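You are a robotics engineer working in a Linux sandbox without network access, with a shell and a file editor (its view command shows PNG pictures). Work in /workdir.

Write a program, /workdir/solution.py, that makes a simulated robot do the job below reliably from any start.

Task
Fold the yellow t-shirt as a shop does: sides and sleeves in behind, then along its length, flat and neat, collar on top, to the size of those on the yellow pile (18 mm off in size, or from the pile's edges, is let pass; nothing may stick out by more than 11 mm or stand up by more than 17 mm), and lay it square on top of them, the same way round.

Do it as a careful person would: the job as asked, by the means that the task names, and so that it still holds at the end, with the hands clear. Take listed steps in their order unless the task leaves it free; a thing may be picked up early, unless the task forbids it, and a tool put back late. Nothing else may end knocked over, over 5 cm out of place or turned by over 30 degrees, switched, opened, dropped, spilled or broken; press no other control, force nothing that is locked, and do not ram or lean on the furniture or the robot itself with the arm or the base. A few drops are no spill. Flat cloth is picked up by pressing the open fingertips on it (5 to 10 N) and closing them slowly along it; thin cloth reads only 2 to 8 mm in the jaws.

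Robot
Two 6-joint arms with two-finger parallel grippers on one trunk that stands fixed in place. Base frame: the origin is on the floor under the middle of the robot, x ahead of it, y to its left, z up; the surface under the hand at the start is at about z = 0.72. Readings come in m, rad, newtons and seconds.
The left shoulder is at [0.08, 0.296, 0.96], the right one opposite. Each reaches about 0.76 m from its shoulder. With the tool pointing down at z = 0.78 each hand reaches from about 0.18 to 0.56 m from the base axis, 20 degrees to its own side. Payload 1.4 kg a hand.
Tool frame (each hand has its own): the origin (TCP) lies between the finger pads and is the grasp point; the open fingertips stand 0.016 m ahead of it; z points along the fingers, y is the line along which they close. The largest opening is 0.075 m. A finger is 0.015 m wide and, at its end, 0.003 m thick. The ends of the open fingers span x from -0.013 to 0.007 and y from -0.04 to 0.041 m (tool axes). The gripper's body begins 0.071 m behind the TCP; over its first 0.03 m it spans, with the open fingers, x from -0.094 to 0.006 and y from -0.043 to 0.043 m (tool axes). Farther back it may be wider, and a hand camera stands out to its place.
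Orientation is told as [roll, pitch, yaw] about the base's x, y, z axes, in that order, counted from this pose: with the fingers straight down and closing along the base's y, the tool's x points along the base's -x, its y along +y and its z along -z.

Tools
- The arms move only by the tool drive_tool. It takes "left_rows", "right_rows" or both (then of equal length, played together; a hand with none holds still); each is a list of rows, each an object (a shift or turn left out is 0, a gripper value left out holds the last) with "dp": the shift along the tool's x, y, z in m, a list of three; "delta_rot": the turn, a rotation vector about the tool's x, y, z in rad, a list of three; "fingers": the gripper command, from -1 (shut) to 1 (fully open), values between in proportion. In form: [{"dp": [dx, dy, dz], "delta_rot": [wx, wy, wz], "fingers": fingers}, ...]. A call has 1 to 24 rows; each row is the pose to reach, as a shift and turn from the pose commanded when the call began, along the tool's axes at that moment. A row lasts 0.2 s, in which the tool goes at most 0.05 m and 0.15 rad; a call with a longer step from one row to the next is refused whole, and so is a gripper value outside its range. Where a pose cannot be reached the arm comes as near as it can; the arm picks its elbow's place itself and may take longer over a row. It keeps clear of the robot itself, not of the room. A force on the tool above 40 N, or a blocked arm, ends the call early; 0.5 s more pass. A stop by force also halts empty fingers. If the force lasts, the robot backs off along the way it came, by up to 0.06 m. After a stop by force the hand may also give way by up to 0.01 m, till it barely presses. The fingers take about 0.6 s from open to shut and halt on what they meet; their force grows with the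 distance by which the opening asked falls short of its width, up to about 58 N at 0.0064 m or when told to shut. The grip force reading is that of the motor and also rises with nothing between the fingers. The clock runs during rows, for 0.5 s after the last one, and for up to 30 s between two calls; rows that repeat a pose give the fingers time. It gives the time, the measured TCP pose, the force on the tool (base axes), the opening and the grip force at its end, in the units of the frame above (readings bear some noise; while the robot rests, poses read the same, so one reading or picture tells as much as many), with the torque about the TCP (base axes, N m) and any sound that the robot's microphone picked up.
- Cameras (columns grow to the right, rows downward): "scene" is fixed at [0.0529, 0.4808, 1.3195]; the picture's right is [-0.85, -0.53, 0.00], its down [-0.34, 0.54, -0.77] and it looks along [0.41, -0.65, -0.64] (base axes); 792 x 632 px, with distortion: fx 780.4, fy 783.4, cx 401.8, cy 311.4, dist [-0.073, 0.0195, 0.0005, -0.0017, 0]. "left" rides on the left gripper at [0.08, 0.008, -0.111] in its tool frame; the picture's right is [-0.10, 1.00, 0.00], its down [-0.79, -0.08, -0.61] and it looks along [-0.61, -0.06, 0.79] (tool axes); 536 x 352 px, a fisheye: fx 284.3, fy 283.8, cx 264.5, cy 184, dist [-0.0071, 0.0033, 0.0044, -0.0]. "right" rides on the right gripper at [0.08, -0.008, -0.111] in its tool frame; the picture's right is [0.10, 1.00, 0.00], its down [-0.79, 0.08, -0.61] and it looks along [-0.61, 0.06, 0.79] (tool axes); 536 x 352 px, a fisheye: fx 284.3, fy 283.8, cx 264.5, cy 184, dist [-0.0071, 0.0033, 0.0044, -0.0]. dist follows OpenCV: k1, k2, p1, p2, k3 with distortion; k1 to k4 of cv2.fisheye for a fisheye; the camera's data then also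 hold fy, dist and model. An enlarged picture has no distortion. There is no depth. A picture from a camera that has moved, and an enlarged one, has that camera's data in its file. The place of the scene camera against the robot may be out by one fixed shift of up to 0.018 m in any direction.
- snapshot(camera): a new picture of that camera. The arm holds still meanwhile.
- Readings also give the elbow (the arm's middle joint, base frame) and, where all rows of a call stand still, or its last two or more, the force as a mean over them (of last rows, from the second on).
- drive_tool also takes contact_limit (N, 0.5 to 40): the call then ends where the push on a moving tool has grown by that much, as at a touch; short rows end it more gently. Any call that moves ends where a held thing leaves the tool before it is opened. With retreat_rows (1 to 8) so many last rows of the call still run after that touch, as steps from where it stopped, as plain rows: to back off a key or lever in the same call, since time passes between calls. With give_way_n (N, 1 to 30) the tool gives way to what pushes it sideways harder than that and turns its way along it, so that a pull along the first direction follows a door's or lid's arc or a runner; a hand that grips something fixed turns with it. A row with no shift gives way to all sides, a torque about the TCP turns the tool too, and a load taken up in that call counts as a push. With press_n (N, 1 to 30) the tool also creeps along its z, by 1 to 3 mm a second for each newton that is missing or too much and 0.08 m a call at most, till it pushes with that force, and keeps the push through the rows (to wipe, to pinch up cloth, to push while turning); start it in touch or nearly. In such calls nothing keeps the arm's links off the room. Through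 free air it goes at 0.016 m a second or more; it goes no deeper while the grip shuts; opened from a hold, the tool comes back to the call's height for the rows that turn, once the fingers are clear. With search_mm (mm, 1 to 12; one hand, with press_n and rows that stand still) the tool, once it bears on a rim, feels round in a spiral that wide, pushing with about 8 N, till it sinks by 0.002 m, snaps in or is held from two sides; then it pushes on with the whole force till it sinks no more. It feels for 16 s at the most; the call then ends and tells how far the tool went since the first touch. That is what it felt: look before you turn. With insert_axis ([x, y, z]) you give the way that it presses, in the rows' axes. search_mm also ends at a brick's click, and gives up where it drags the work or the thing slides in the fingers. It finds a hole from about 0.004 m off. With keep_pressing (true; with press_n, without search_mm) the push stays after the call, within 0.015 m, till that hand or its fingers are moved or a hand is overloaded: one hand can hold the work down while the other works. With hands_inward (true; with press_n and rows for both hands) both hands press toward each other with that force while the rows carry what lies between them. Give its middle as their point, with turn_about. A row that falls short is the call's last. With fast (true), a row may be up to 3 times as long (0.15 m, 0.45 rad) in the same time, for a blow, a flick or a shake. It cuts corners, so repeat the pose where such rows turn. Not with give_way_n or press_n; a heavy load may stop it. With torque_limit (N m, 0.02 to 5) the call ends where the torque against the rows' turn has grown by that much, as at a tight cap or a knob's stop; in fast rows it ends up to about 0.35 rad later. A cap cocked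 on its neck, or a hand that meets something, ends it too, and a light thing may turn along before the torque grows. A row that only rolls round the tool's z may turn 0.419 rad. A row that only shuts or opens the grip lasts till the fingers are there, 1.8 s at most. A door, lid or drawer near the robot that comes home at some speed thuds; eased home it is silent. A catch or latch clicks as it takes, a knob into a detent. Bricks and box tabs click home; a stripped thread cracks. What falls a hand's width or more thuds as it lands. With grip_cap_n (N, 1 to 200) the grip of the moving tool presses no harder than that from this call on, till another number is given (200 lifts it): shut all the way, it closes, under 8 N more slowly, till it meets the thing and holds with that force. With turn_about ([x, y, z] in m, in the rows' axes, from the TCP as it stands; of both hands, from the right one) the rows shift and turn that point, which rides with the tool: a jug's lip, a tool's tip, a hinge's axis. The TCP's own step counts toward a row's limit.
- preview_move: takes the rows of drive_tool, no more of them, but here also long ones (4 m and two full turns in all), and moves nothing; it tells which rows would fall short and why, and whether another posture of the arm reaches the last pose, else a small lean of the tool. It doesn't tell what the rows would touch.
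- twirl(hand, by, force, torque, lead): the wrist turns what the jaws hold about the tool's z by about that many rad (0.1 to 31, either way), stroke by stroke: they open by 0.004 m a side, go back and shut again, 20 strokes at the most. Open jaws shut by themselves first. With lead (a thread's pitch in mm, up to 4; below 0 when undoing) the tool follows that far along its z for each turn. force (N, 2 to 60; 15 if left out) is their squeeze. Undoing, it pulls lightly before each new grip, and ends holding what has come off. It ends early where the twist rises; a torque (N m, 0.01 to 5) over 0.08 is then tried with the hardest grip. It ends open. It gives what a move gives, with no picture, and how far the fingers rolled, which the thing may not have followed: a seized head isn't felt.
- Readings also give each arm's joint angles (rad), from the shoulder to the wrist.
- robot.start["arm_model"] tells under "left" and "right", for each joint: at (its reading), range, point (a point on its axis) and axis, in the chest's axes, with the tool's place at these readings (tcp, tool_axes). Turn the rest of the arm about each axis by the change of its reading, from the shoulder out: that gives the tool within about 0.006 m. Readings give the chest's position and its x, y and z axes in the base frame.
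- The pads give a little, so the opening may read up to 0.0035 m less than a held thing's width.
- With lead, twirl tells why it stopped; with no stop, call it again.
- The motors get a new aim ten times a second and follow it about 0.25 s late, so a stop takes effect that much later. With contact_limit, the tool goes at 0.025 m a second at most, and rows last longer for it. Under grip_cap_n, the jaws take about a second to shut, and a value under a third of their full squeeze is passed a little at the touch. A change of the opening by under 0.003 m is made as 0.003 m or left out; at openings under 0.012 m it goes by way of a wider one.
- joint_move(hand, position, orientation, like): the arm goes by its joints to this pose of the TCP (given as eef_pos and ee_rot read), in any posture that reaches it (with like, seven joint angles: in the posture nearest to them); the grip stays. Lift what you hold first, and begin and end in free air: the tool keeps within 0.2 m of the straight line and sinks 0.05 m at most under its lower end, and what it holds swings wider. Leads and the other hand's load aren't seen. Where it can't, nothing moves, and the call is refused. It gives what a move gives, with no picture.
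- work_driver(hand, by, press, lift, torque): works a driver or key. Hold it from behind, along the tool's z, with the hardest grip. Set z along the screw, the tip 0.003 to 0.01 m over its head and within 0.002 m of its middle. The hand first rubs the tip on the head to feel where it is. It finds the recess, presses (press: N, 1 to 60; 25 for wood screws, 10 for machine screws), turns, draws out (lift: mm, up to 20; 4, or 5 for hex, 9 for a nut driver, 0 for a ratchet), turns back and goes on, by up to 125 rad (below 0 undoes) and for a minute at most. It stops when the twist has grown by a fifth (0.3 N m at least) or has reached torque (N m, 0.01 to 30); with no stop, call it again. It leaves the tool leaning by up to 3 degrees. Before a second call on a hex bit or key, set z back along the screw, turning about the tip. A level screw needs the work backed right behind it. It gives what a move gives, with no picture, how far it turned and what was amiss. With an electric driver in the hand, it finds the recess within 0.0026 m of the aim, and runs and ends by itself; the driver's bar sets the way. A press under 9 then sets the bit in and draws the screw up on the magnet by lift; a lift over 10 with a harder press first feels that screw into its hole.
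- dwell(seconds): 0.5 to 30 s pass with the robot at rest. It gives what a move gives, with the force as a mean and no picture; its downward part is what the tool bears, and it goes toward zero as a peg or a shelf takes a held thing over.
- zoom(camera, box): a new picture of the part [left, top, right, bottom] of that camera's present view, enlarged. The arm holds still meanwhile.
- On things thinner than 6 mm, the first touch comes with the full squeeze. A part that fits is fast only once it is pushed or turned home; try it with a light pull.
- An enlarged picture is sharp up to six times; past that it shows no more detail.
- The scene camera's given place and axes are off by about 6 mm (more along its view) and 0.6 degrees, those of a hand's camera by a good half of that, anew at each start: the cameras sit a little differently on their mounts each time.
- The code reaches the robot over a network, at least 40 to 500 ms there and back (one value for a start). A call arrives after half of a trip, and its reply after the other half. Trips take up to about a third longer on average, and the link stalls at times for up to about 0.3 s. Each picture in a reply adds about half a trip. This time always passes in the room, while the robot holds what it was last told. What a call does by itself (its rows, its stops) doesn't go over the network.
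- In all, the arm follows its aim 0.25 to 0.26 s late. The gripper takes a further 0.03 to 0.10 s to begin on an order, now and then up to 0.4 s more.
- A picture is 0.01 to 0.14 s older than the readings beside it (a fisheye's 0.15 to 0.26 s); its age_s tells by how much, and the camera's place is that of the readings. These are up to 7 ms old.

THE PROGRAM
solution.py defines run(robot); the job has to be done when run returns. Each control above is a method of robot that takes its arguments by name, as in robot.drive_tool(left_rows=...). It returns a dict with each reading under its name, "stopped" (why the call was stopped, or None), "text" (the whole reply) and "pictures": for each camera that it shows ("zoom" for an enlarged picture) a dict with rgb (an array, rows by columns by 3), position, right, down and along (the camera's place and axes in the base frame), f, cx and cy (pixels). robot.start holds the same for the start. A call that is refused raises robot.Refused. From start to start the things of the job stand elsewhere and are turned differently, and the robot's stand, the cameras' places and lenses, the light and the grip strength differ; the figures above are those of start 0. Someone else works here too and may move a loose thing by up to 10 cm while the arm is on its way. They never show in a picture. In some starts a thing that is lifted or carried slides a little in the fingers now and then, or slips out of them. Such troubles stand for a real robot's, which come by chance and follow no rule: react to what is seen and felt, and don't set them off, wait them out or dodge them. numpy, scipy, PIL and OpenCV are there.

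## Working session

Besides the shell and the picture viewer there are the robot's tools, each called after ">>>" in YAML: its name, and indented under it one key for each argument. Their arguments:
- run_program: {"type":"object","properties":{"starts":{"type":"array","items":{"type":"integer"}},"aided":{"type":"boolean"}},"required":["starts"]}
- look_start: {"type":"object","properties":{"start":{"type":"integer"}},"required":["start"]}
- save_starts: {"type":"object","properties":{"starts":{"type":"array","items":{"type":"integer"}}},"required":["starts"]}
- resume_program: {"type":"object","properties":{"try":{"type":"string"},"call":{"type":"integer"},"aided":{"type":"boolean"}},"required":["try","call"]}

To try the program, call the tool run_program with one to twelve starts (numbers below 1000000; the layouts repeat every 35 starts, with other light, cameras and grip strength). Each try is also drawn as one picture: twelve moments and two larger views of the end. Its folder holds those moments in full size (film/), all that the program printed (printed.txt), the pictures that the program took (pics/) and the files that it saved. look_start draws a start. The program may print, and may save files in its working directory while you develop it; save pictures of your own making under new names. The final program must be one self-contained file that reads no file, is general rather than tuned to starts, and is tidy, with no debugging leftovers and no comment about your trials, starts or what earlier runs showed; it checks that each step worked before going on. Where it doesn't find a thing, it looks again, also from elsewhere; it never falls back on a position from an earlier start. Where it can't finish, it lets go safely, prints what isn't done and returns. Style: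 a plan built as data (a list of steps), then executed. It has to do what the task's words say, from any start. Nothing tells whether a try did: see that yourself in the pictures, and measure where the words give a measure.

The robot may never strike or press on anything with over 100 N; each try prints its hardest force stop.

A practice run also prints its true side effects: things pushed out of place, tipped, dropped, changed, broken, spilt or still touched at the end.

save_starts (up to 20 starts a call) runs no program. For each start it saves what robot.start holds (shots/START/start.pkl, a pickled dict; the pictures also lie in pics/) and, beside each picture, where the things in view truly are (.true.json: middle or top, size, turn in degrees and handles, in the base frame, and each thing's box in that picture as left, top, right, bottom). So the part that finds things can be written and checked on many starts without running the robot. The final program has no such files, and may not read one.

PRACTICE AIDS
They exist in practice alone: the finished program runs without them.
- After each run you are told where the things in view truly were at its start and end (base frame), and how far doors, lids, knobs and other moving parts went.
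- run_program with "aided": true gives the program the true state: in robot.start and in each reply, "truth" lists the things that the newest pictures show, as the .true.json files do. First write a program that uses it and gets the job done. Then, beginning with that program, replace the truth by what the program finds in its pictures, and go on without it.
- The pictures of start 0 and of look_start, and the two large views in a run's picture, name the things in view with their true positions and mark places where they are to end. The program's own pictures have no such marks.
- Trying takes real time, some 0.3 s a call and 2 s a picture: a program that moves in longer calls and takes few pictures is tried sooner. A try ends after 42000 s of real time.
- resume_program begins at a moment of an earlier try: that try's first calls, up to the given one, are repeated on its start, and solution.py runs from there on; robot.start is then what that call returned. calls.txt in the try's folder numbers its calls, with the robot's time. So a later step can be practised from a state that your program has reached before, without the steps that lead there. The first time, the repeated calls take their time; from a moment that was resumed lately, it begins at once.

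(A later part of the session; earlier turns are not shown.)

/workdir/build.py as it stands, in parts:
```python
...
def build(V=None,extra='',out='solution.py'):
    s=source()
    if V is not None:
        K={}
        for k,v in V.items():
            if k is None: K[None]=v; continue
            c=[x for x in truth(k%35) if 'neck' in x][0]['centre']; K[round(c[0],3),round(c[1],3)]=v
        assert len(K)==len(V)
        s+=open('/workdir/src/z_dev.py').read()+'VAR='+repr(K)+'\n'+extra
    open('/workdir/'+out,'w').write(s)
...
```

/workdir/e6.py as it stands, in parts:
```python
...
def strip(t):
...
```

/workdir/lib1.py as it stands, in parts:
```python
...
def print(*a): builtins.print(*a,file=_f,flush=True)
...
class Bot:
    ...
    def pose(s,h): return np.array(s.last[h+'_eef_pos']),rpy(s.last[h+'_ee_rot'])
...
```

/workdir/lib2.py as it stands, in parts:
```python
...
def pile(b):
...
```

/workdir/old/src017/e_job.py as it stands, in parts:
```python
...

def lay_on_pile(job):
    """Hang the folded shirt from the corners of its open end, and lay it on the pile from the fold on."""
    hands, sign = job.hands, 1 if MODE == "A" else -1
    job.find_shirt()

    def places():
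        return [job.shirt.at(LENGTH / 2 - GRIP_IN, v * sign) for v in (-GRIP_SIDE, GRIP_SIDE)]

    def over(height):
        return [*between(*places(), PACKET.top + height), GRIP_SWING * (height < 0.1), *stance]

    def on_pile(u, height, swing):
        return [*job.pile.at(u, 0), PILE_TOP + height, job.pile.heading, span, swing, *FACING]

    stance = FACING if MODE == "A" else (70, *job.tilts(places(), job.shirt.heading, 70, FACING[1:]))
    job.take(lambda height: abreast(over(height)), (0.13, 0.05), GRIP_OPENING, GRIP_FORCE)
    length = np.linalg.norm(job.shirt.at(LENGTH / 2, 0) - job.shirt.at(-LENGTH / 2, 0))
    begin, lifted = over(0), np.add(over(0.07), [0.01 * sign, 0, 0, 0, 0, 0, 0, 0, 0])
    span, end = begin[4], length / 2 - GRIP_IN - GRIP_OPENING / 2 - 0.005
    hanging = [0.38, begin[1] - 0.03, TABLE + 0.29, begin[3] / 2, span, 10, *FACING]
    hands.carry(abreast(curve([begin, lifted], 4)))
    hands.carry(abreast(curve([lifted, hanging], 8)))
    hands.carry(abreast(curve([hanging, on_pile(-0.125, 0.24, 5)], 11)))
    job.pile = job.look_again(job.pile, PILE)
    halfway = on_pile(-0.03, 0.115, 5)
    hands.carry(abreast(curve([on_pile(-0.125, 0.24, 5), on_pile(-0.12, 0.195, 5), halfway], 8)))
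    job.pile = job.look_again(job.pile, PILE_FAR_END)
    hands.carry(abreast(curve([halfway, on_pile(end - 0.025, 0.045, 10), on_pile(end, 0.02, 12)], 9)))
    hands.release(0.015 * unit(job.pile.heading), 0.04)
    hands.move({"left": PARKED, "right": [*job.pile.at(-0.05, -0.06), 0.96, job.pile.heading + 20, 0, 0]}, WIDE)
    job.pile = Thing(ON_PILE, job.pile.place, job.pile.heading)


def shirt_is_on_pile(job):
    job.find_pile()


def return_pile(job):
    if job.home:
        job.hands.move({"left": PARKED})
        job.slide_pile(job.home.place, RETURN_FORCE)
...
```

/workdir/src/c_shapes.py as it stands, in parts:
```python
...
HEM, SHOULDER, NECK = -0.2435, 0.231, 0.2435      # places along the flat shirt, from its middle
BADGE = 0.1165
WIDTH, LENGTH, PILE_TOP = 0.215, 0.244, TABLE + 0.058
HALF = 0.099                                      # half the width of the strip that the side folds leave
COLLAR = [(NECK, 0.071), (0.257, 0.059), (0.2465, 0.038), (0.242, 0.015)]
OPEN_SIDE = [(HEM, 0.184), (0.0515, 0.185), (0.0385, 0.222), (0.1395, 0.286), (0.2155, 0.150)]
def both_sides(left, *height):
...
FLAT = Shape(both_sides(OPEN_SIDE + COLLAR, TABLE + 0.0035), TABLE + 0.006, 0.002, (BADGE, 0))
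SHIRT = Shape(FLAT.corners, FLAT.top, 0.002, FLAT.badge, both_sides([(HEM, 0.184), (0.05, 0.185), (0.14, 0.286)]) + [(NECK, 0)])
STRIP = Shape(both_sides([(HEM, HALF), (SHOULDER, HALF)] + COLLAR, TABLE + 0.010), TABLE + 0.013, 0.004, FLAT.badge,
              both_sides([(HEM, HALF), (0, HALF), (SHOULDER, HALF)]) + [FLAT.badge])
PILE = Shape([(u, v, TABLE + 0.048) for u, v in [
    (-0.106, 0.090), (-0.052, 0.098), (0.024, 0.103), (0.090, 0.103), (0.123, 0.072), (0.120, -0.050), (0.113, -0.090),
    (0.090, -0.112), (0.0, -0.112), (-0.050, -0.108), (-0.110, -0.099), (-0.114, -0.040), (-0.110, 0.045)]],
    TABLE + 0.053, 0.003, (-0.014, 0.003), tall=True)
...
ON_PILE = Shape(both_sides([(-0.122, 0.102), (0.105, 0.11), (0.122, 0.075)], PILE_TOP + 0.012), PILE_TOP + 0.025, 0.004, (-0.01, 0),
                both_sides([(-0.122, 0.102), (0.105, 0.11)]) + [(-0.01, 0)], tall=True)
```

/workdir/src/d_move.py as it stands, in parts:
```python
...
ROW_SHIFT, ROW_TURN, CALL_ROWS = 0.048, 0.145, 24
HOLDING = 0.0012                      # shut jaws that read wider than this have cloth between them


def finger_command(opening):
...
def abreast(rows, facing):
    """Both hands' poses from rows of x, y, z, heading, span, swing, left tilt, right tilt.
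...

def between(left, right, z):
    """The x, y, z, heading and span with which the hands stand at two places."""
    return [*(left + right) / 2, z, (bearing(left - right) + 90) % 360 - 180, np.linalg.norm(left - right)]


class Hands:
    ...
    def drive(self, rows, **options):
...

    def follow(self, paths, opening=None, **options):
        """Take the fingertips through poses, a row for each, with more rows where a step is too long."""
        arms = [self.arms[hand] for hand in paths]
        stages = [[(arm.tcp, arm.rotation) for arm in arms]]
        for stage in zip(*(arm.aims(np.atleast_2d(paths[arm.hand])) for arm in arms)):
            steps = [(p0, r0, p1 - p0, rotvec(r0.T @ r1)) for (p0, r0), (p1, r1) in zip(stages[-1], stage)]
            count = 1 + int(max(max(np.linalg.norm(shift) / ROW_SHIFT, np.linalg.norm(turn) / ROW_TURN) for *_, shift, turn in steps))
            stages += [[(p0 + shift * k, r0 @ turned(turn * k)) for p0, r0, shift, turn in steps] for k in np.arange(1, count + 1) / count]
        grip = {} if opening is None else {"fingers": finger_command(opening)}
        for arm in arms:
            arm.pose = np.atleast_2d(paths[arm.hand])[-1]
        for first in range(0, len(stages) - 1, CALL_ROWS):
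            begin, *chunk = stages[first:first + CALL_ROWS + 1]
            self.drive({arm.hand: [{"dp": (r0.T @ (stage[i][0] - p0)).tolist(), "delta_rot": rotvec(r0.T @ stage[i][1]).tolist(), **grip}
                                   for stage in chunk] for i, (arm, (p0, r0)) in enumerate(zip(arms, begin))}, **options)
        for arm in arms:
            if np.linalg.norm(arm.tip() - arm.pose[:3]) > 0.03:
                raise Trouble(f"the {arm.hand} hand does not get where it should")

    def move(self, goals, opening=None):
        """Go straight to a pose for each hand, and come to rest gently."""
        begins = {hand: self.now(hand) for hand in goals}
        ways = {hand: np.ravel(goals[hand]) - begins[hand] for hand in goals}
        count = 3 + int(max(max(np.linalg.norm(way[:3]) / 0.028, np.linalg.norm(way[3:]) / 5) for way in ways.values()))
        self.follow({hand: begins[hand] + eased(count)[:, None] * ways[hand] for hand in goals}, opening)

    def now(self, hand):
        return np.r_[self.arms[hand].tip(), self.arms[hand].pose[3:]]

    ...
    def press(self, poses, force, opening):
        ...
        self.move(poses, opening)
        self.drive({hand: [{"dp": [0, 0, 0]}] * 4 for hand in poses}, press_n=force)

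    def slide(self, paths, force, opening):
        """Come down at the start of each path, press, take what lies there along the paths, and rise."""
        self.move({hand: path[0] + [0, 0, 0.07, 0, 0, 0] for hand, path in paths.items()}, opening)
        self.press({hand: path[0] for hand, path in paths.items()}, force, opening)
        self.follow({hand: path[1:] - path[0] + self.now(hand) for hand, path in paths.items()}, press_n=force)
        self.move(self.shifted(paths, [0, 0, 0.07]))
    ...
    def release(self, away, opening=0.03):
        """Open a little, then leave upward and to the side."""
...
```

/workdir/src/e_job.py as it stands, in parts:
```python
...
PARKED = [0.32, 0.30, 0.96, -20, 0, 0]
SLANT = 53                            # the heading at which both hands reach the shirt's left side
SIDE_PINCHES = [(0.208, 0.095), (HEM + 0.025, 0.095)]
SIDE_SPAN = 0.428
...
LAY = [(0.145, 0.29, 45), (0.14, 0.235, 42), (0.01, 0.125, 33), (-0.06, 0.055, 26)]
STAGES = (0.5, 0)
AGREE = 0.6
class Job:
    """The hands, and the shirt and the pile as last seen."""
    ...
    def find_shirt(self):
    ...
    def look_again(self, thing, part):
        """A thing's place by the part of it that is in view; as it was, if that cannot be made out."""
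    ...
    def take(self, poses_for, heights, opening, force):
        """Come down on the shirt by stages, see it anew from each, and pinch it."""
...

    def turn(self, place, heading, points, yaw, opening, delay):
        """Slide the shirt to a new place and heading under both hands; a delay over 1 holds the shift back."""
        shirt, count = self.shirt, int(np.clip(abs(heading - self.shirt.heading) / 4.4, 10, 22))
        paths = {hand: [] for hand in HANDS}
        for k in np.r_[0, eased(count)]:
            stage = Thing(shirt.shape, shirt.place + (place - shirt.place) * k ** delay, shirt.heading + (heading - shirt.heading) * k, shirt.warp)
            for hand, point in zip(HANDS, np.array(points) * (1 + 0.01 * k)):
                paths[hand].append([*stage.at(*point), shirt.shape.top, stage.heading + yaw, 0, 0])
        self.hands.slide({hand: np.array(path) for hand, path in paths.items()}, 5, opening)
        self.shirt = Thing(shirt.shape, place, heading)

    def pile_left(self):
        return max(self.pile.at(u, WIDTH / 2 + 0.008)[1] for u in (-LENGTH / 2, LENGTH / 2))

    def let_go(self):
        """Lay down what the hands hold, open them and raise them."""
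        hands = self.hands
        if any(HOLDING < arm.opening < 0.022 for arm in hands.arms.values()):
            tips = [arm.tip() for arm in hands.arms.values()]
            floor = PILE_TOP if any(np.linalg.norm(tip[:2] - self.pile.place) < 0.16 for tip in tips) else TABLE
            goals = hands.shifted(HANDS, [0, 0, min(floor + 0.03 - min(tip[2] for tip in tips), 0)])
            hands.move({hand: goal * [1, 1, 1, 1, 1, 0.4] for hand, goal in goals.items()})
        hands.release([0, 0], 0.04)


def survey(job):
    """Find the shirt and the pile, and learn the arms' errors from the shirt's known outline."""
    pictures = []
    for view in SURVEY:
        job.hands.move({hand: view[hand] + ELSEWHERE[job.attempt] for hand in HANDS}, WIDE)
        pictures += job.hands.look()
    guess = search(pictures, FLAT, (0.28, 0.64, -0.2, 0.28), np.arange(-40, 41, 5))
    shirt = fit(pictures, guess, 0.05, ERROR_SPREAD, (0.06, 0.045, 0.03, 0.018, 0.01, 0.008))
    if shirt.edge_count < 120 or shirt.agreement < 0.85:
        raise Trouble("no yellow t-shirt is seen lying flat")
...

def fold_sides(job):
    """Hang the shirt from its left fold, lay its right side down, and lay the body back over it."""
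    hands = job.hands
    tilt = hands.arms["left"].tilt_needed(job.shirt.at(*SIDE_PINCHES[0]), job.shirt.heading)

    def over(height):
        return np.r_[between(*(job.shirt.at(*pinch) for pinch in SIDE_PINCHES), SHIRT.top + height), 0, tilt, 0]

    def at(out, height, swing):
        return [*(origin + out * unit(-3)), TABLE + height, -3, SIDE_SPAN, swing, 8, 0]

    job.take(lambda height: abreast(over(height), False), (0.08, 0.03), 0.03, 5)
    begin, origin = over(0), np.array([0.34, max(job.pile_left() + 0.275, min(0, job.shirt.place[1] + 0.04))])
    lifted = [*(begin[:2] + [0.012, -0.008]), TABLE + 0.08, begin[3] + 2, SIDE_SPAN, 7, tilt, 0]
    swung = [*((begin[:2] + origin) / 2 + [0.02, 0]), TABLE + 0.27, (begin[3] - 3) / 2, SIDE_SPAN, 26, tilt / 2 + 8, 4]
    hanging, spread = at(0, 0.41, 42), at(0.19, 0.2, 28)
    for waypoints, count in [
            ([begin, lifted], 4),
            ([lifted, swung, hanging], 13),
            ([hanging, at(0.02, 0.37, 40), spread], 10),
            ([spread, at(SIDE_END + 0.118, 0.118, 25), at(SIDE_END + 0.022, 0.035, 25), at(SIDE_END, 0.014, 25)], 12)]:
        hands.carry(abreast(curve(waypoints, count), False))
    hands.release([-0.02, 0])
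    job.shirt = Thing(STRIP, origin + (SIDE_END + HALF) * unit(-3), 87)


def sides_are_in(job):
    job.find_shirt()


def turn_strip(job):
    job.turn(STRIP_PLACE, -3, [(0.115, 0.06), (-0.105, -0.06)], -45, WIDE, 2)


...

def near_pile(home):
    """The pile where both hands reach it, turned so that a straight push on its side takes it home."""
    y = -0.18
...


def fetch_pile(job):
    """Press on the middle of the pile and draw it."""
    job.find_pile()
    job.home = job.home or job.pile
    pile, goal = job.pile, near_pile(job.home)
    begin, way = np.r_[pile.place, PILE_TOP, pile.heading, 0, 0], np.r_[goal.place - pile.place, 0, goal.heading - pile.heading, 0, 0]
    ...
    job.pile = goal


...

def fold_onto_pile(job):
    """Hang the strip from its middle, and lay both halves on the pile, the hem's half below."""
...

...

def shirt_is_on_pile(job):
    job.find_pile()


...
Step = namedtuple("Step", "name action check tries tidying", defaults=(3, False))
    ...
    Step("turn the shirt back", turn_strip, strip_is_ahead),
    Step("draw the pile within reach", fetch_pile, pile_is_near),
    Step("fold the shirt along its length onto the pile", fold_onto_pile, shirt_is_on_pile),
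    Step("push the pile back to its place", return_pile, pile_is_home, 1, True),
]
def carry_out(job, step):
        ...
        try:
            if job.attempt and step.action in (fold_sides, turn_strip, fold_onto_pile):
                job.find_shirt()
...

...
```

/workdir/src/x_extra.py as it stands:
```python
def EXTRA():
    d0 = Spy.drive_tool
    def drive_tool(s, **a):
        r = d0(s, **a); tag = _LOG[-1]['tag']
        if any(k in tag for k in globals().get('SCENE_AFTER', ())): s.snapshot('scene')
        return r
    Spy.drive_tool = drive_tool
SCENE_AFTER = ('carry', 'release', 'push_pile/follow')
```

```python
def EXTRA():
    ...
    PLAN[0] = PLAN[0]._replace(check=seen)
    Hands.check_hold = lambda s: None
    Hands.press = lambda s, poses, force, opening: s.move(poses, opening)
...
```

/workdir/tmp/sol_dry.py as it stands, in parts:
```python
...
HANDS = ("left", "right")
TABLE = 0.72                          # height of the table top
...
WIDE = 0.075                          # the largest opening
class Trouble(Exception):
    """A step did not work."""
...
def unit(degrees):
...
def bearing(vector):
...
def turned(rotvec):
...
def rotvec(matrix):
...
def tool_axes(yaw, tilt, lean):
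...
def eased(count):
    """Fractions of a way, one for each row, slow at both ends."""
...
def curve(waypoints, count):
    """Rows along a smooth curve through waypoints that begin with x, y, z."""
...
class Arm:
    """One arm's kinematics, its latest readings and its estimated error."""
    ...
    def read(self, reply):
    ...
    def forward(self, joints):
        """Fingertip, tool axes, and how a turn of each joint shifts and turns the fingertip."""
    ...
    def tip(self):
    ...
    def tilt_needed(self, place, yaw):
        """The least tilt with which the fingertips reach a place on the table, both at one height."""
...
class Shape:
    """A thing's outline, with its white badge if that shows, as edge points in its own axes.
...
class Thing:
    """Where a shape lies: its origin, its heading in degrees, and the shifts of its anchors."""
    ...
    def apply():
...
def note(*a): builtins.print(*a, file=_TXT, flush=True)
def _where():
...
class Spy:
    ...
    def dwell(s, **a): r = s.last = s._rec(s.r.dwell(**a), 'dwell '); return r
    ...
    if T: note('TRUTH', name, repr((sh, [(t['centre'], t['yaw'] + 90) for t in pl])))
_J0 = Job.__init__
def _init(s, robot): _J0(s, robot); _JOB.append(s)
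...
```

```bash
cd /workdir && python - <<'E'
import re
p='src/d_move.py'; s=open(p).read()
s=s.replace('''HOLDING = 0.0012                      # shut jaws that read wider than this have cloth between them
''','''HOLDING = 0.0012                      # shut jaws that read wider than this have cloth between them
TWO_PLIES = 0.0022                    # and wider than this, a pinch of both the front and the back
''')
s=s.replace('''def between(left, right, z):''','''def astride(rows):
    """Both hands' poses from rows of x, y, z, heading, span, pitch, lean, opening.

    The hands close across the heading and lean toward each other; the place and the span are those of
    their outer fingertips. Pitch brings the fingers of both forward.
    """
    x, y, z, heading, span, pitch, lean, opening = np.atleast_2d(rows).T
    paths = {}
    for hand, side in zip(HANDS, (1, -1)):
        turn = Rotation.from_euler("ZYX", np.column_stack([heading, -pitch, -side * lean]), degrees=True)
        out = np.column_stack([*(side * span / 2 * unit(heading + 90)), 0 * z])
        yaw, roll, tilt = turn.as_euler("ZXY", degrees=True).T
        middle = np.column_stack([x, y, z]) + out - turn.apply([0, side / 2, 0]) * opening[:, None]
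        paths[hand] = np.column_stack([middle, yaw, -tilt, -roll])
    return paths


def between(left, right, z):''')
old=s[s.index('    def follow(self'):s.index('    def move(self')]
new='''    def follow(self, paths, opening=None, **options):
        """Take the fingertips through poses, a row for each, with more rows where a step is too long."""
        arms = [self.arms[hand] for hand in paths]
        aims = list(zip(*(arm.aims(np.atleast_2d(paths[arm.hand])) for arm in arms)))
        stages, grips = [[(arm.tcp, arm.rotation) for arm in arms]], []
        for stage, width in zip(aims, np.broadcast_to(opening, len(aims))):
            steps = [(p0, r0, p1 - p0, rotvec(r0.T @ r1)) for (p0, r0), (p1, r1) in zip(stages[-1], stage)]
            count = 1 + int(max(max(np.linalg.norm(shift) / ROW_SHIFT, np.linalg.norm(turn) / ROW_TURN) for *_, shift, turn in steps))
            stages += [[(p0 + shift * k, r0 @ turned(turn * k)) for p0, r0, shift, turn in steps] for k in np.arange(1, count + 1) / count]
            grips += [{} if width is None else {"fingers": finger_command(width)}] * count
        for arm in arms:
            arm.pose = np.atleast_2d(paths[arm.hand])[-1]
        for first in range(0, len(grips), CALL_ROWS):
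            begin, *chunk = stages[first:first + CALL_ROWS + 1]
            self.drive({arm.hand: [{"dp": (r0.T @ (stage[i][0] - p0)).tolist(), "delta_rot": rotvec(r0.T @ stage[i][1]).tolist(), **grip}
                                   for stage, grip in zip(chunk, grips[first:])] for i, (arm, (p0, r0)) in enumerate(zip(arms, begin))}, **options)
        for arm in arms:
            if np.linalg.norm(arm.tip() - arm.pose[:3]) > 0.03:
                raise Trouble(f"the {arm.hand} hand does not get where it should")

'''
s=s.replace(old,new)
s=s.replace('''press_n=force)
        self.check_hold()

    def check_hold(self):
        for hand, arm in self.arms.items():
            if arm.opening < HOLDING:
                raise Trouble(f"the {hand} hand holds no cloth")''','''press_n=force)
        self.check_hold(TWO_PLIES)

    def check_hold(self, least=HOLDING):
        for hand, arm in self.arms.items():
            if arm.opening < least:
                raise Trouble(f"the {hand} hand does not hold the cloth")''')
open(p,'w').write(s)

p='src/c_shapes.py'; s=open(p).read()
s=s.replace('''STRIP = Shape(both_sides([(HEM, HALF), (SHOULDER, HALF)] + COLLAR, TABLE + 0.010), TABLE + 0.013, 0.004, FLAT.badge,
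              both_sides([(HEM, HALF), (0, HALF), (SHOULDER, HALF)]) + [FLAT.badge])
''','''STRIP_SIDE = [(HEM, HALF - 0.005), (0, HALF), (SHOULDER, HALF + 0.005)]
STRIP = Shape(both_sides(STRIP_SIDE + COLLAR, TABLE + 0.010), TABLE + 0.013, 0.004, FLAT.badge, both_sides(STRIP_SIDE) + [(BADGE, 0)])
CUFF_SIDE = [(HEM + CUFF, HALF - 0.002)] + STRIP_SIDE[1:]
CUFFED = Shape(both_sides(CUFF_SIDE + COLLAR, TABLE + 0.011), TABLE + 0.014, 0.004, FLAT.badge, both_sides(CUFF_SIDE) + [(BADGE, 0)])
PACKET_SIDE = [(-0.12, HALF - 0.003), (SHOULDER - 0.12, HALF + 0.005)]
PACKET = Shape(both_sides(PACKET_SIDE + [(u - 0.12, v) for u, v in COLLAR], TABLE + 0.015), TABLE + 0.024, 0.005, (BADGE - 0.12, 0),
               both_sides(PACKET_SIDE) + [(BADGE - 0.12, 0)])
''').replace("HALF = 0.099                                      # half the width of the strip that the side folds leave\n","HALF = 0.101                                      # half the width of the strip that the side folds leave\nCUFF = 0.097                                      # how much of the hem's end is turned under first\n")
s=s.replace("0.004, FLAT.badge, both","0.004, (BADGE, 0), both")
open(p,'w').write(s)

p='src/e_job.py'; s=open(p).read()
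s=s[:s.index('SIDE_PINCHES =')]+'''SIDE_PINCHES = [(0.208, 0.106), (HEM + 0.025, 0.095)]
SIDE_SPAN = 0.428
SIDE_END = -0.018
SIDE_OPENING, SIDE_FORCE = 0.035, 7
STRIP_PLACE = np.array([0.545, 0.07])
TURN_POINTS = [(0.11, 0.03), (-0.15, -0.03)]
FOLD_AT = -0.006
FOLD_SPAN, FOLD_TILTS, FOLD_OPENING, FOLD_FORCE = 0.165, (25, 25), 0.05, 12
FOLD_HEIGHT, CUFFING = 0.14, True
GRIP_LEAN, GRIP_OPENING, GRIP_PUSH, GRIP_PIN, GRIP_BITE = 40, 0.06, 0.02, False, 0.014
'''+s[s.index('STAGES = '):]
old=s[s.index('    def turn(self'):s.index('    def pile_left')]
new='''    def turn(self, place, heading, points, yaw, opening, delay):
        """Slide the shirt to a new place and heading under both hands; a delay over 1 holds the shift back."""
        shirt, count = self.shirt, int(np.clip(abs(heading - self.shirt.heading) / 4.4, 10, 22))
        paths = {hand: [] for hand in HANDS}
        for k in np.r_[0, eased(count)]:
            stage = Thing(shirt.shape, shirt.place + (place - shirt.place) * k ** delay, shirt.heading + (heading - shirt.heading) * k, shirt.warp)
            for hand, point in zip(HANDS, np.array(points) * (1 + 0.01 * k)):
                tilt = self.hands.arms[hand].tilt_needed(stage.at(*point), stage.heading + yaw) * (shirt.shape is STRIP)
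                paths[hand].append([*stage.at(*point), shirt.shape.top, stage.heading + yaw, tilt, 0])
        self.hands.slide({hand: np.array(path) for hand, path in paths.items()}, 5, opening)
        self.shirt = Thing(shirt.shape, place, heading)

    def axis(self):
        """A point on the middle line of the strip or packet, abreast of the badge, and that line's heading."""
        shirt = self.shirt
        near, far = ((shirt.at(u, v) + shirt.at(u, -v)) / 2 for u, v in shirt.shape.anchors[[0, len(shirt.shape.anchors) // 2 - 1]])
        heading = bearing(far - near)
        return near + unit(heading) * ((shirt.at(*shirt.shape.badge) - near) @ unit(heading)), heading

    def fold_over(self, where, ways, counts):
        """Pinch the strip across, at a distance behind the badge, and take the pinch along ways of (ahead, height, swing)."""

        def row(ahead, height, swing, span=FOLD_SPAN):
            point, heading = self.axis()
            return [*(point + (ahead - where()) * unit(heading)), TABLE + height, heading, span, swing, *FOLD_TILTS]

        self.take(lambda height: abreast(row(0, 0.013 + height, 0, FOLD_SPAN + max(height - 0.04, 0)), True), (0.12, 0.04), FOLD_OPENING, FOLD_FORCE)
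        for way, count in zip(ways, counts):
            self.hands.carry(abreast(curve([row(*stage) for stage in way], count), True))
        *end, _, heading = row(*ways[-1][-1])[:4]
        self.hands.release(-0.012 * unit(heading), 0.04)
        return np.array(end), heading

'''
s=s.replace(old,new)
old=s[s.index('def fold_sides(job)'):s.index('def sides_are_in')]
new='''def fold_sides(job):
    """Hang the shirt from its left fold, lay its right side down, and lay the body back over it."""
    hands = job.hands
    tilt = hands.arms["left"].tilt_needed(job.shirt.at(*SIDE_PINCHES[0]), job.shirt.heading)
    wider = 2 * (SIDE_PINCHES[0][1] - SIDE_PINCHES[1][1])

    def over(height):
        return np.r_[between(*(job.shirt.at(*pinch) for pinch in SIDE_PINCHES), SHIRT.top + height), 0, tilt, 0]

    def at(out, height, swing, rise):
        return [*(origin + out * unit(-3)), TABLE + height, -3, SIDE_SPAN, swing, 8, 0, *(wider * unit(180 - rise))]

    job.take(lambda height: abreast(over(height), False), (0.08, 0.03), SIDE_OPENING, SIDE_FORCE)
    begin = np.r_[over(0), 0, 0]
    origin = np.array([STRIP_PLACE[0] - 0.095, max(job.pile_left() + 0.275, min(0.03, job.shirt.place[1] + 0.04))])
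    lifted = [*(begin[:2] + [0.012, -0.008]), TABLE + 0.08, begin[3] + 2, SIDE_SPAN, 7, tilt, 0, 0, 0]
    swung = [*((begin[:2] + origin) / 2 + [0.02, 0]), TABLE + 0.27, (begin[3] - 3) / 2, SIDE_SPAN, 26, tilt / 2 + 8, 4, 0, 0]
    hanging, spread = at(0, 0.41, 46, 90), at(0.19, 0.2, 36, 90)
    for waypoints, count in [
            ([begin, lifted], 4),
            ([lifted, swung, hanging], 13),
            ([hanging, at(0.02, 0.37, 44, 90), spread], 10),
            ([spread, at(SIDE_END + 0.118, 0.118, 27, 45), at(SIDE_END + 0.022, 0.035, 25, 10), at(SIDE_END, 0.014, 25, 0)], 12)]:
        rows = curve(waypoints, count)
        paths = abreast(rows[:, :8], False)
        paths["left"][:, [0, 2]] += rows[:, 8:]
        hands.carry(paths)
    hands.release([-0.02, 0])
    job.shirt = Thing(STRIP, origin + (SIDE_END + 0.093) * unit(-3), 88)


'''
s=s.replace(old,new)
s=s.replace("job.turn(STRIP_PLACE, -3, [(0.115, 0.06), (-0.105, -0.06)], -45, WIDE, 2)","job.turn(STRIP_PLACE, -3, TURN_POINTS, -25, WIDE, 2)")
old=s[s.index('def near_pile'):s.index('def fetch_pile')]
new='''def turn_hem_under(job):
    """Lift the strip near its hem till that hangs, and lay it down backward."""
    if not CUFFING:
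        return

    def where():
        point, heading = job.axis()
        return (point - job.shirt.at(HEM, 0)) @ unit(heading) - CUFF

    top = (0.06, CUFF, 30)
    end, heading = job.fold_over(where, [[(0, 0.013, 0), (0.025, 0.06, 12), top], [top, (0.045, 0.065, 30), (0.005, 0.025, 26), (-0.008, 0.016, 24)]], [6, 7])
    job.shirt = Thing(CUFFED, end - (HEM + CUFF + 0.02) * unit(heading), heading)


def hem_is_under(job):
    if CUFFING:
        job.find_shirt()


def fold_in_half(job):
    """Lift the strip by its middle, and lay it down backward with the hem's half below."""
    h = FOLD_HEIGHT
    if CUFFING:
        end, top = -0.275, (-0.11, h, 15)
        ways = [[(0, 0.013, 0), (-0.03, 0.075, 5), top], [top, (-0.19, 0.10, 18), (end + 0.02, 0.035, 16), (end, 0.018, 16)]]
    else:
        trail, end = np.interp(h, [0.11, 0.13, 0.15, 0.17, 0.19], [0.155, 0.135, 0.113, 0.088, 0.06]), 0.255 - job.shirt.place[0] - FOLD_AT
        ahead = end + 0.22 + trail
        top, over = (ahead, h, 25), (ahead - trail - np.sqrt(0.215 ** 2 - h ** 2) + 0.02, h, 20)
        ways = [[(0, 0.013, 0), (0.35 * ahead, 0.08, 10), top], [top, over], [over, (end + 0.025, 0.06, 16), (end, 0.018, 16)]]
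    end, heading = job.fold_over(lambda: BADGE - FOLD_AT, ways, [8, 10, 8])
    job.shirt = Thing(PACKET, end + 0.1 * unit(heading), heading)


def packet_is_folded(job):
    job.find_shirt()


def near_pile(job):
    """The pile where both hands reach it, turned so that a straight push on its side takes it home."""
    home, y = job.home, job.shirt.place[1] - 0.33
    place = np.array([np.clip(home.place[0] + (home.place[1] - y) * np.tan(np.radians(home.heading)), 0.39, 0.42), y])
    return Thing(PILE, place, np.clip(bearing(home.place - place) + 90, -15, 15))


'''
s=s.replace(old,new).replace('near_pile(job.home)','near_pile(job)')
old=s[s.index('def fold_onto_pile'):s.index('def shirt_is_on_pile')]
new='''def lay_on_pile(job):
    """Take the packet by both sides at the shoulders, set its fold on the pile's near end and lay it forward."""
    hands, hold = job.hands, SHOULDER - 0.12 - 0.024

    def beside(gap, height, opening, ahead=0, pitch=10):
        left, right = job.shirt.at(hold, HALF + 0.004), job.shirt.at(hold, -HALF - 0.004)
        heading = job.axis()[1]
        return [*((left + right) / 2 + ahead * unit(heading)), TABLE + height, heading, np.linalg.norm(left - right) + 2 * gap, pitch, GRIP_LEAN, opening]

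    def on_pile(along, height, pitch, gap=-GRIP_BITE, opening=0):
        return [*job.pile.at(along, 0), PILE_TOP + height, job.pile.heading, beside(gap, 0, 0)[4], pitch, GRIP_LEAN, opening]

    def go(waypoints, count):
        rows = curve(waypoints, count)
        hands.follow(astride(rows), rows[:, 7])

    def carry(waypoints, count):
        hands.carry(astride(curve(waypoints, count)))

    for gap, height in (0.03, 0.11), (0.02, 0.035):
        hands.move(astride(beside(gap, height, GRIP_OPENING)), GRIP_OPENING)
        job.shirt = job.look_again(job.shirt, PACKET)
    down, pushed = beside(0.014, -0.004, GRIP_OPENING), beside(-GRIP_PUSH, -0.003, GRIP_OPENING)
    hands.move(astride(down))
    if not GRIP_PIN:
        go([down, pushed], 5)
    go([down if GRIP_PIN else pushed, beside(-GRIP_PUSH, 0.001, 0)], 8)
    hands.dwell(0.5)
    hands.check_hold(TWO_PLIES)
    length = (np.array(beside(0, 0, 0)[:2]) - job.shirt.at(-0.12, 0)) @ unit(job.axis()[1])
    end = length - 0.116
    lifted = beside(-GRIP_BITE, 0.07, 0, -0.015, 20)
    hanging = beside(-GRIP_BITE, 0.30, 0, -0.15, 45)
    carry([beside(-GRIP_PUSH, 0.001, 0), lifted], 5)
    over = on_pile(-0.1, length + 0.04, 45)
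    carry([lifted, beside(-GRIP_BITE, 0.19, 0, -0.09, 38), hanging, over], 18)
    halfway = on_pile(end - 0.28 * length, 0.68 * length, 32)
    carry([over, on_pile(-0.1, length + 0.003, 45), on_pile(-0.06, length - 0.012, 42), halfway], 9)
    laid = on_pile(end, 0.008, 10)
    carry([halfway, on_pile(end - 0.012, 0.045, 18), laid], 8)
    opened = on_pile(end, 0.008, 10, -GRIP_BITE + 0.002, 0.04)
    go([laid, opened], 4)
    go([opened, on_pile(end, 0.01, 10, 0.03, 0.04), on_pile(end, 0.09, 10, 0.05, 0.04)], 8)
    hands.move({"left": PARKED, "right": [*job.pile.at(-0.05, -0.06), 0.98, job.pile.heading + 20, 0, 0]}, WIDE)
    job.pile = Thing(ON_PILE, job.pile.place, job.pile.heading)


'''
s=s.replace(old,new)
s=s.replace('''    Step("draw the pile within reach", fetch_pile, pile_is_near),
    Step("fold the shirt along its length onto the pile", fold_onto_pile, shirt_is_on_pile),
''','''    Step("turn the hem under", turn_hem_under, hem_is_under),
    Step("fold the shirt along its length", fold_in_half, packet_is_folded),
    Step("draw the pile within reach", fetch_pile, pile_is_near),
    Step("lay the shirt on the pile", lay_on_pile, shirt_is_on_pile),
''').replace("(fold_sides, turn_strip, fold_onto_pile)","(fold_sides, turn_strip, turn_hem_under, fold_in_half, lay_on_pile)")
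open(p,'w').write(s)
p='src/d_move.py'; s=open(p).read()
s=s.replace('''    def now(self, hand):''','''    def dwell(self, seconds):
        reply = self.robot.dwell(seconds=seconds)
        for arm in self.arms.values():
            arm.read(reply)

    def now(self, hand):''')
open(p,'w').write(s)
E
cat d2.py; cat off.py | head -40
```

```text
"""dry runs over all layouts: shortfalls, and tilt / finger height difference at each pinch"""
from build import *
import sys,dry,pickle,numpy as np,io,contextlib
from scipy.spatial.transform import Rotation as Rot
for mode in sys.argv[1]:
    build({None:{}},open('src/x_extra.py').read(),'tmp/sol_dry.py'); rows=[]
    for s in range(35):
        f=io.StringIO()
        with contextlib.redirect_stdout(f): dry.dry(s,'/workdir/tmp/sol_dry.py')
        L=pickle.load(open('tmp/log.pkl','rb')); out=[]
        for d in L:
            if d['tag'].endswith('/pinch') or d['tag'].endswith('slide/follow') or d['tag'].endswith('slide/press'):
                o=''
                for h in('left','right'):
                    if h+'_rows' in d['args']:
                        R=Rot.from_euler('xyz',d[h+'_ee_rot']).as_matrix()@np.diag([-1.,1,-1]); o+='%2d/%-2d '%(np.degrees(np.arccos(-R[2,2])),abs(np.degrees(np.arcsin(R[2,1]))))
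                out.append(o)
        t=f.getvalue().strip().split('\n'); print(mode,'%2d'%s,'|'.join(out),t[:-1][:2] if len(t)>1 else '')
"""offline helpers: run the program's own vision on logged pictures"""
import pickle,numpy as np,cv2,glob,time
from lg import load,snaps,after,sh,grid,lab
exec(''.join(open(f'/workdir/src/{f}.py').read() for f in('a_geom','b_vision','c_shapes')))
np.set_printoptions(precision=1,suppress=True,linewidth=200)
def arms(L): return {h:Arm(h,L[0]) for h in HANDS}
def pic(A,d,h=None):
    h=h or next(iter(d['pictures'])); A[h].read(d); return Picture(d['pictures'][h],A[h])
def pics(A,L,tag,k=0,hands=HANDS):
    i=[j for j,d in enumerate(L) if d['tag']==tag][k]+1; out=[]
    while i<len(L) and L[i]['tag'].startswith('snap'):
        if next(iter(L[i]['pictures'])) in hands: out.append(pic(A,L[i])); out[-1].truth=L[i].get('truth')
        i+=1
    return out
def tshirt(P):
    t=next(x for p in P for x in p.truth if 'neck' in x); return t
def flat_truth(t):
    c=np.array(t['own_corners'])[:,:2]; o=(c[0]+c[1])/2; hd=bearing(np.array(t['neck'][:2])-o); return Thing(SHIRT,o-unit(hd)*HEM,hd)
def pile_truth(P):
    t=max((x for p in P for x in p.truth if x['name'].startswith('folded')),key=lambda x:x['centre'][2]); return np.array(t['centre'][:2]),t['yaw']+90
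def calibrate(A,L,truth=False):
    P=pics(A,L,'look',0)+pics(A,L,'look',1)
    g=flat_truth(tshirt(P)) if truth else search(P,SHIRT,(.3,.65,-.2,.3),np.arange(-30,31,5))
    t=fit(P,g,1e-4 if truth else .05,ERROR_SPREAD,(.06,.045,.03,.018,.01,.008))
    for h in HANDS: A[h].usual_error=A[h].error=np.mean([p.error for p in P if p.arm.hand==h],0)
    return t,g,P
def draw(p,t,txt=''):
    im=np.ascontiguousarray(np.clip(p.image*215,0,255).astype(np.uint8)); X,N=t.outline(); ok,uv,_=p.edges(X,N,.008)
    for q,k in zip(p.pixels(X),ok): cv2.circle(im,tuple(int(x) for x in np.clip(q,-999,999)),2,(0,0,255) if k else (255,0,0),-1)
    return lab(im,txt)
def topview(p,place,hd,z,ur=.17,vr=.17,res=.001):
    U,V=np.meshgrid(np.arange(ur,-ur,-res),np.arange(vr,-vr,-res),indexing='ij'); X=np.dstack([place+U[...,None]*unit(hd)+V[...,None]*unit(hd+90),U*0+z])
    return cv2.remap(p.image,p.pixels(X).astype(np.float32),None,cv2.INTER_LINEAR)
RUNS=[r[5:] for r in sorted(glob.glob('runs/013_*')+glob.glob('runs/010_*'))]
```

```bash
cd /workdir && python - <<'E'
p='src/e_job.py'; s=open(p).read()
s=s.replace('''    def go(waypoints, count):
        rows = curve(waypoints, count)
        hands.follow(astride(rows), rows[:, 7])
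''','''    def go(waypoints, counts):
        rows = np.vstack([curve(leg, count) for *leg, count in zip(waypoints, waypoints[1:], counts)])
        hands.follow(astride(rows), rows[:, 7])
''')
s=s.replace('''    if not GRIP_PIN:
        go([down, pushed], 5)
    go([down if GRIP_PIN else pushed, beside(-GRIP_PUSH, 0.001, 0)], 8)
    hands.dwell(0.5)
''','''    shut = beside(-GRIP_PUSH, 0.001, 0)
    go(*([[down, shut, shut], [9, 2]] if GRIP_PIN else [[down, pushed, shut, shut], [5, 7, 2]]))
''')
s=s.replace("carry([beside(-GRIP_PUSH, 0.001, 0), lifted], 5)","carry([shut, lifted], 5)")
s=s.replace('''    go([laid, opened], 4)
    go([opened, on_pile(end, 0.01, 10, 0.03, 0.04), on_pile(end, 0.09, 10, 0.05, 0.04)], 8)
''','''    go([laid, opened, on_pile(end, 0.01, 10, 0.03, 0.04), on_pile(end, 0.09, 10, 0.05, 0.04)], [4, 4, 4])
''')
open(p,'w').write(s)
p='src/d_move.py'; s=open(p).read()
a=s.index('    def dwell'); s=s[:a]+s[s.index('    def now(self'):]
open(p,'w').write(s)
p='src/z_dev.py'; s=open(p).read()
s=s.replace("_J0 = Job.__init__","""_A0 = Arm.aims
def _aims(s, poses):
    out = _A0(s, poses); e = [np.degrees(np.linalg.norm(rotvec(R @ tool_axes(*p[3:]).T))) for p, (_, R) in zip(poses, out)]
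    if max(e) > 9: k = int(np.argmax(e)); note('  ORI', s.hand, _where(), round(e[k]), np.round(poses[k], 2))
    return out
Arm.aims = _aims
_J0 = Job.__init__""")
open(p,'w').write(s)
E
cat > d3.py <<'E'
"""dry runs of given variants over layouts: shortfalls of place and orientation"""
from build import *
import sys,dry,io,contextlib
def check(V,starts=None):
    for s,v in V.items():
        build({None:v},'','tmp/sol_dry.py'); f=io.StringIO()
        with contextlib.redirect_stdout(f): dry.dry(s,'/workdir/tmp/sol_dry.py')
        t=f.getvalue().strip().split('\n'); print(s,t[-1],t[:-1][:4])
        for l in open('tmp/log.txt'):
            if 'ORI' in l or 'TROUBLE' in l or 'Error' in l: print('    ',l.strip()[:150])
E
cat > mk10.py <<'E'
from build import *
import sys
S=[5,3,4,26,7,13,16,30,9,29,34,8]; V={}
GR=[dict(GRIP_LEAN=22,GRIP_OPENING=.055,GRIP_PUSH=.028,GRIP_PIN=True,GRIP_BITE=.02),dict(GRIP_LEAN=38,GRIP_OPENING=.06,GRIP_PUSH=.018,GRIP_PIN=False,GRIP_BITE=.012),dict(GRIP_LEAN=52,GRIP_OPENING=.06,GRIP_PUSH=.026,GRIP_PIN=False,GRIP_BITE=.016)]
FO=[dict(CUFFING=True,FOLD_HEIGHT=.135),dict(CUFFING=True,FOLD_HEIGHT=.16),dict(CUFFING=False,FOLD_HEIGHT=.145,STRIP_PLACE=[.48,.07]),dict(CUFFING=False,FOLD_HEIGHT=.175,STRIP_PLACE=[.48,.07])]
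for i,s in enumerate(S): V[s]={**GR[i%3],**FO[i//3]}
if sys.argv[1:]==['dry']:
    import d3; d3.check(V)
else: build(V,open('src/x_ghost.py' if sys.argv[1:] else 'src/x_extra.py').read()+'PLAN.pop()\n'); print(list(V))
E
python mk10.py dry
```

```text
5 5 clock 191 cpu 3.0 []
     ORI left lay_on_pile/carry/carry/follow/<genexpr>/_aims 22 [  0.5   -0.19   0.79 -19.01  10.77  21.65]
     ORI left lay_on_pile/go/follow/<genexpr>/_aims 23 [  0.49  -0.21   0.79 -19.01  10.77  21.65]
     ORI left lay_on_pile/move/follow/<genexpr>/_aims 19 [  0.51  -0.14   0.88 -19.02  10.65  21.42]
3 3 clock 217 cpu 3.3 []
     ORI right turn_shirt/find_shirt/find/move/follow/<genexpr>/_aims 28 [ 0.42 -0.54  0.96  2.77  0.    0.  ]
     ORI left turn_shirt/turn/slide/move/follow/<genexpr>/_aims 26 [  0.61   0.08   0.8  -48.14   0.     0.  ]
     ORI left turn_shirt/turn/slide/press/move/follow/<genexpr>/_aims 25 [  0.61   0.08   0.79 -48.14   0.     0.  ]
     ORI left turn_shirt/turn/slide/follow/<genexpr>/_aims 23 [  0.61   0.09   0.73 -47.05   0.     0.  ]
     ORI right fetch_pile/slide/move/follow/<genexpr>/_aims 17 [ 0.43 -0.55  0.96  2.    0.    0.  ]
     ORI right lay_on_pile/go/follow/<genexpr>/_aims 13 [  0.53  -0.37   0.88  18.15  12.61 -37.32]
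     ORI right lay_on_pile/move/follow/<genexpr>/_aims 16 [  0.5   -0.36   0.9   20.89   9.8  -29.  ]
     ORI right return_pile/find_pile/find/move/follow/<genexpr>/_aims 12 [ 0.42 -0.55  0.99  3.83  0.    0.  ]
4 4 clock 194 cpu 3.3 []
     ORI left lay_on_pile/carry/carry/follow/<genexpr>/_aims 12 [  0.5   -0.19   0.79 -27.53  15.98  50.9 ]
     ORI left lay_on_pile/go/follow/<genexpr>/_aims 12 [  0.5   -0.2    0.8  -27.53  15.98  50.9 ]
     ORI left lay_on_pile/move/follow/<genexpr>/_aims 10 [  0.51  -0.13   0.88 -27.45  15.81  50.36]
26 26 clock 176 cpu 2.9 []
     ORI right turn_shirt/turn/slide/move/follow/<genexpr>/_aims 11 [ 0.5  -0.03  0.8  13.    0.    0.  ]
     ORI right side_is_in_reach/find_shirt/find/move/follow/<genexpr>/_aims 10 [ 0.5  -0.03  0.8  13.16  0.    0.  ]
7 7 clock 174 cpu 3.3 []
     ORI left turn_shirt/turn/slide/move/follow/<genexpr>/_aims 15 [  0.61   0.28   0.8  -43.44   0.     0.  ]
     ORI left turn_shirt/turn/slide/press/move/follow/<genexpr>/_aims 15 [  0.61   0.28   0.79 -43.44   0.     0.  ]
     ORI left turn_shirt/turn/slide/follow/<genexpr>/_aims 13 [  0.61   0.29   0.73 -42.33   0.     0.  ]
     ORI right turn_shirt/turn/slide/move/follow/<genexpr>/_aims 10 [ 0.5  -0.03  0.8  13.    0.    0.  ]
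     ORI right side_is_in_reach/find_shirt/find/move/follow/<genexpr>/_aims 9 [ 0.5  -0.03  0.8  13.16  0.    0.  ]
     ORI left lay_on_pile/carry/carry/follow/<genexpr>/_aims 9 [  0.51  -0.17   0.79 -13.73  12.61  37.32]
     ORI left lay_on_pile/go/follow/<genexpr>/_aims 11 [  0.51  -0.18   0.8  -13.73  12.61  37.32]
13 13 clock 198 cpu 3.4 []
     ORI left turn_shirt/turn/slide/move/follow/<genexpr>/_aims 16 [  0.56   0.09   0.8  -43.14   0.     0.  ]
     ORI left turn_shirt/turn/slide/press/move/follow/<genexpr>/_aims 16 [  0.56   0.09   0.79 -43.14   0.     0.  ]
     ORI left turn_shirt/turn/slide/follow/<genexpr>/_aims 14 [  0.56   0.1    0.73 -42.04   0.     0.  ]
16 16 clock 154 cpu 2.5 []
     ORI left lay_on_pile/carry/carry/follow/<genexpr>/_aims 22 [  0.5   -0.19   0.79 -19.01  10.77  21.65]
     ORI left lay_on_pile/go/follow/<genexpr>/_aims 24 [  0.49  -0.21   0.79 -19.01  10.77  21.65]
     ORI left lay_on_pile/move/follow/<genexpr>/_aims 20 [  0.51  -0.14   0.88 -19.02  10.65  21.42]
30 30 clock 175 cpu 2.9 []
     ORI left turn_shirt/turn/slide/move/follow/<genexpr>/_aims 15 [  0.57   0.12   0.8  -43.67   0.     0.  ]
     ORI left turn_shirt/turn/slide/press/move/follow/<genexpr>/_aims 14 [  0.57   0.12   0.79 -43.67   0.     0.  ]
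     ORI left turn_shirt/turn/slide/follow/<genexpr>/_aims 12 [  0.57   0.13   0.73 -42.55   0.     0.  ]
     ORI left lay_on_pile/carry/carry/follow/<genexpr>/_aims 13 [  0.52  -0.17   0.79 -14.87  12.61  37.32]
     ORI left lay_on_pile/go/follow/<genexpr>/_aims 15 [  0.52  -0.19   0.8  -14.87  12.61  37.32]
     ORI left lay_on_pile/move/follow/<genexpr>/_aims 11 [  0.52  -0.12   0.88 -14.92  12.48  36.93]
9 9 clock 181 cpu 2.7 []
     ORI left turn_shirt/turn/slide/move/follow/<genexpr>/_aims 10 [  0.58   0.27   0.8  -36.86   0.     0.  ]
     ORI left turn_shirt/turn/slide/press/move/follow/<genexpr>/_aims 9 [  0.58   0.27   0.79 -36.86   0.     0.  ]
     ORI right lay_on_pile/carry/carry/follow/<genexpr>/_aims 18 [  0.32  -0.36   1.03  52.15  58.38 -33.86]
     ORI right lay_on_pile/carry/carry/follow/<genexpr>/_aims 17 [  0.32  -0.36   1.02  52.15  58.38 -33.86]
     ORI right lay_on_pile/carry/carry/follow/<genexpr>/_aims 13 [  0.5   -0.33   0.79  22.53  15.98 -50.9 ]
     ORI right lay_on_pile/go/follow/<genexpr>/_aims 17 [  0.51  -0.38   0.88  22.53  15.98 -50.9 ]
     ORI right lay_on_pile/move/follow/<genexpr>/_aims 17 [  0.51  -0.38   0.88  22.62  15.79 -50.29]
     ORI right return_pile/find_pile/find/move/follow/<genexpr>/_aims 9 [ 0.4  -0.55  0.99 10.    0.    0.  ]
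29 29 clock 180 cpu 2.6 []
     ORI right return_pile/find_pile/find/move/follow/<genexpr>/_aims 9 [ 0.4  -0.55  0.99 10.    0.    0.  ]
34 34 clock 157 cpu 2.7 ['Not done: push the pile back to its place (the pile is not back in its place).']
     ORI left lay_on_pile/carry/carry/follow/<genexpr>/_aims 16 [  0.5   -0.19   0.79 -22.73  12.61  37.32]
     ORI left lay_on_pile/go/follow/<genexpr>/_aims 17 [  0.5   -0.2    0.8  -22.73  12.61  37.32]
     ORI left lay_on_pile/move/follow/<genexpr>/_aims 14 [  0.51  -0.14   0.88 -22.7   12.48  36.93]
     TROUBLE the pile is not back in its place
     ORI right let_go/release/follow/<genexpr>/_aims 14 [  0.31  -0.33   1.06 -19.19   0.     0.  ]
8 8 clock 157 cpu 2.5 []
     ORI left turn_shirt/turn/slide/move/follow/<genexpr>/_aims 16 [  0.61   0.26   0.8  -40.65   0.     0.  ]
     ORI left turn_shirt/turn/slide/press/move/follow/<genexpr>/_aims 16 [  0.61   0.26   0.79 -40.65   0.     0.  ]
     ORI left turn_shirt/turn/slide/follow/<genexpr>/_aims 14 [  0.61   0.26   0.73 -39.6    0.     0.  ]
     ORI left lay_on_pile/carry/carry/follow/<genexpr>/_aims 13 [  0.5   -0.19   0.79 -27.53  15.98  50.9 ]
     ORI left lay_on_pile/go/follow/<genexpr>/_aims 13 [  0.5   -0.2    0.8  -27.53  15.98  50.9 ]
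     ORI left lay_on_pile/move/follow/<genexpr>/_aims 10 [  0.51  -0.13   0.88 -27.45  15.81  50.36]
```

```bash
cd /workdir && sed -i 's/Hands.check_hold = lambda s: None/Hands.check_hold = lambda s, *a: None/' src/x_ghost.py && sed -i 's/np.radians(home.heading)), 0.39, 0.42), y\])/np.radians(home.heading)), 0.39, 0.40), y])/; s/np.clip(bearing(home.place - place) + 90, -15, 15))/np.clip(bearing(home.place - place) + 90, -3, 8))/' src/e_job.py && python mk10.py ghost
```

```text
[5, 3, 4, 26, 7, 13, 16, 30, 9, 29, 34, 8]
```

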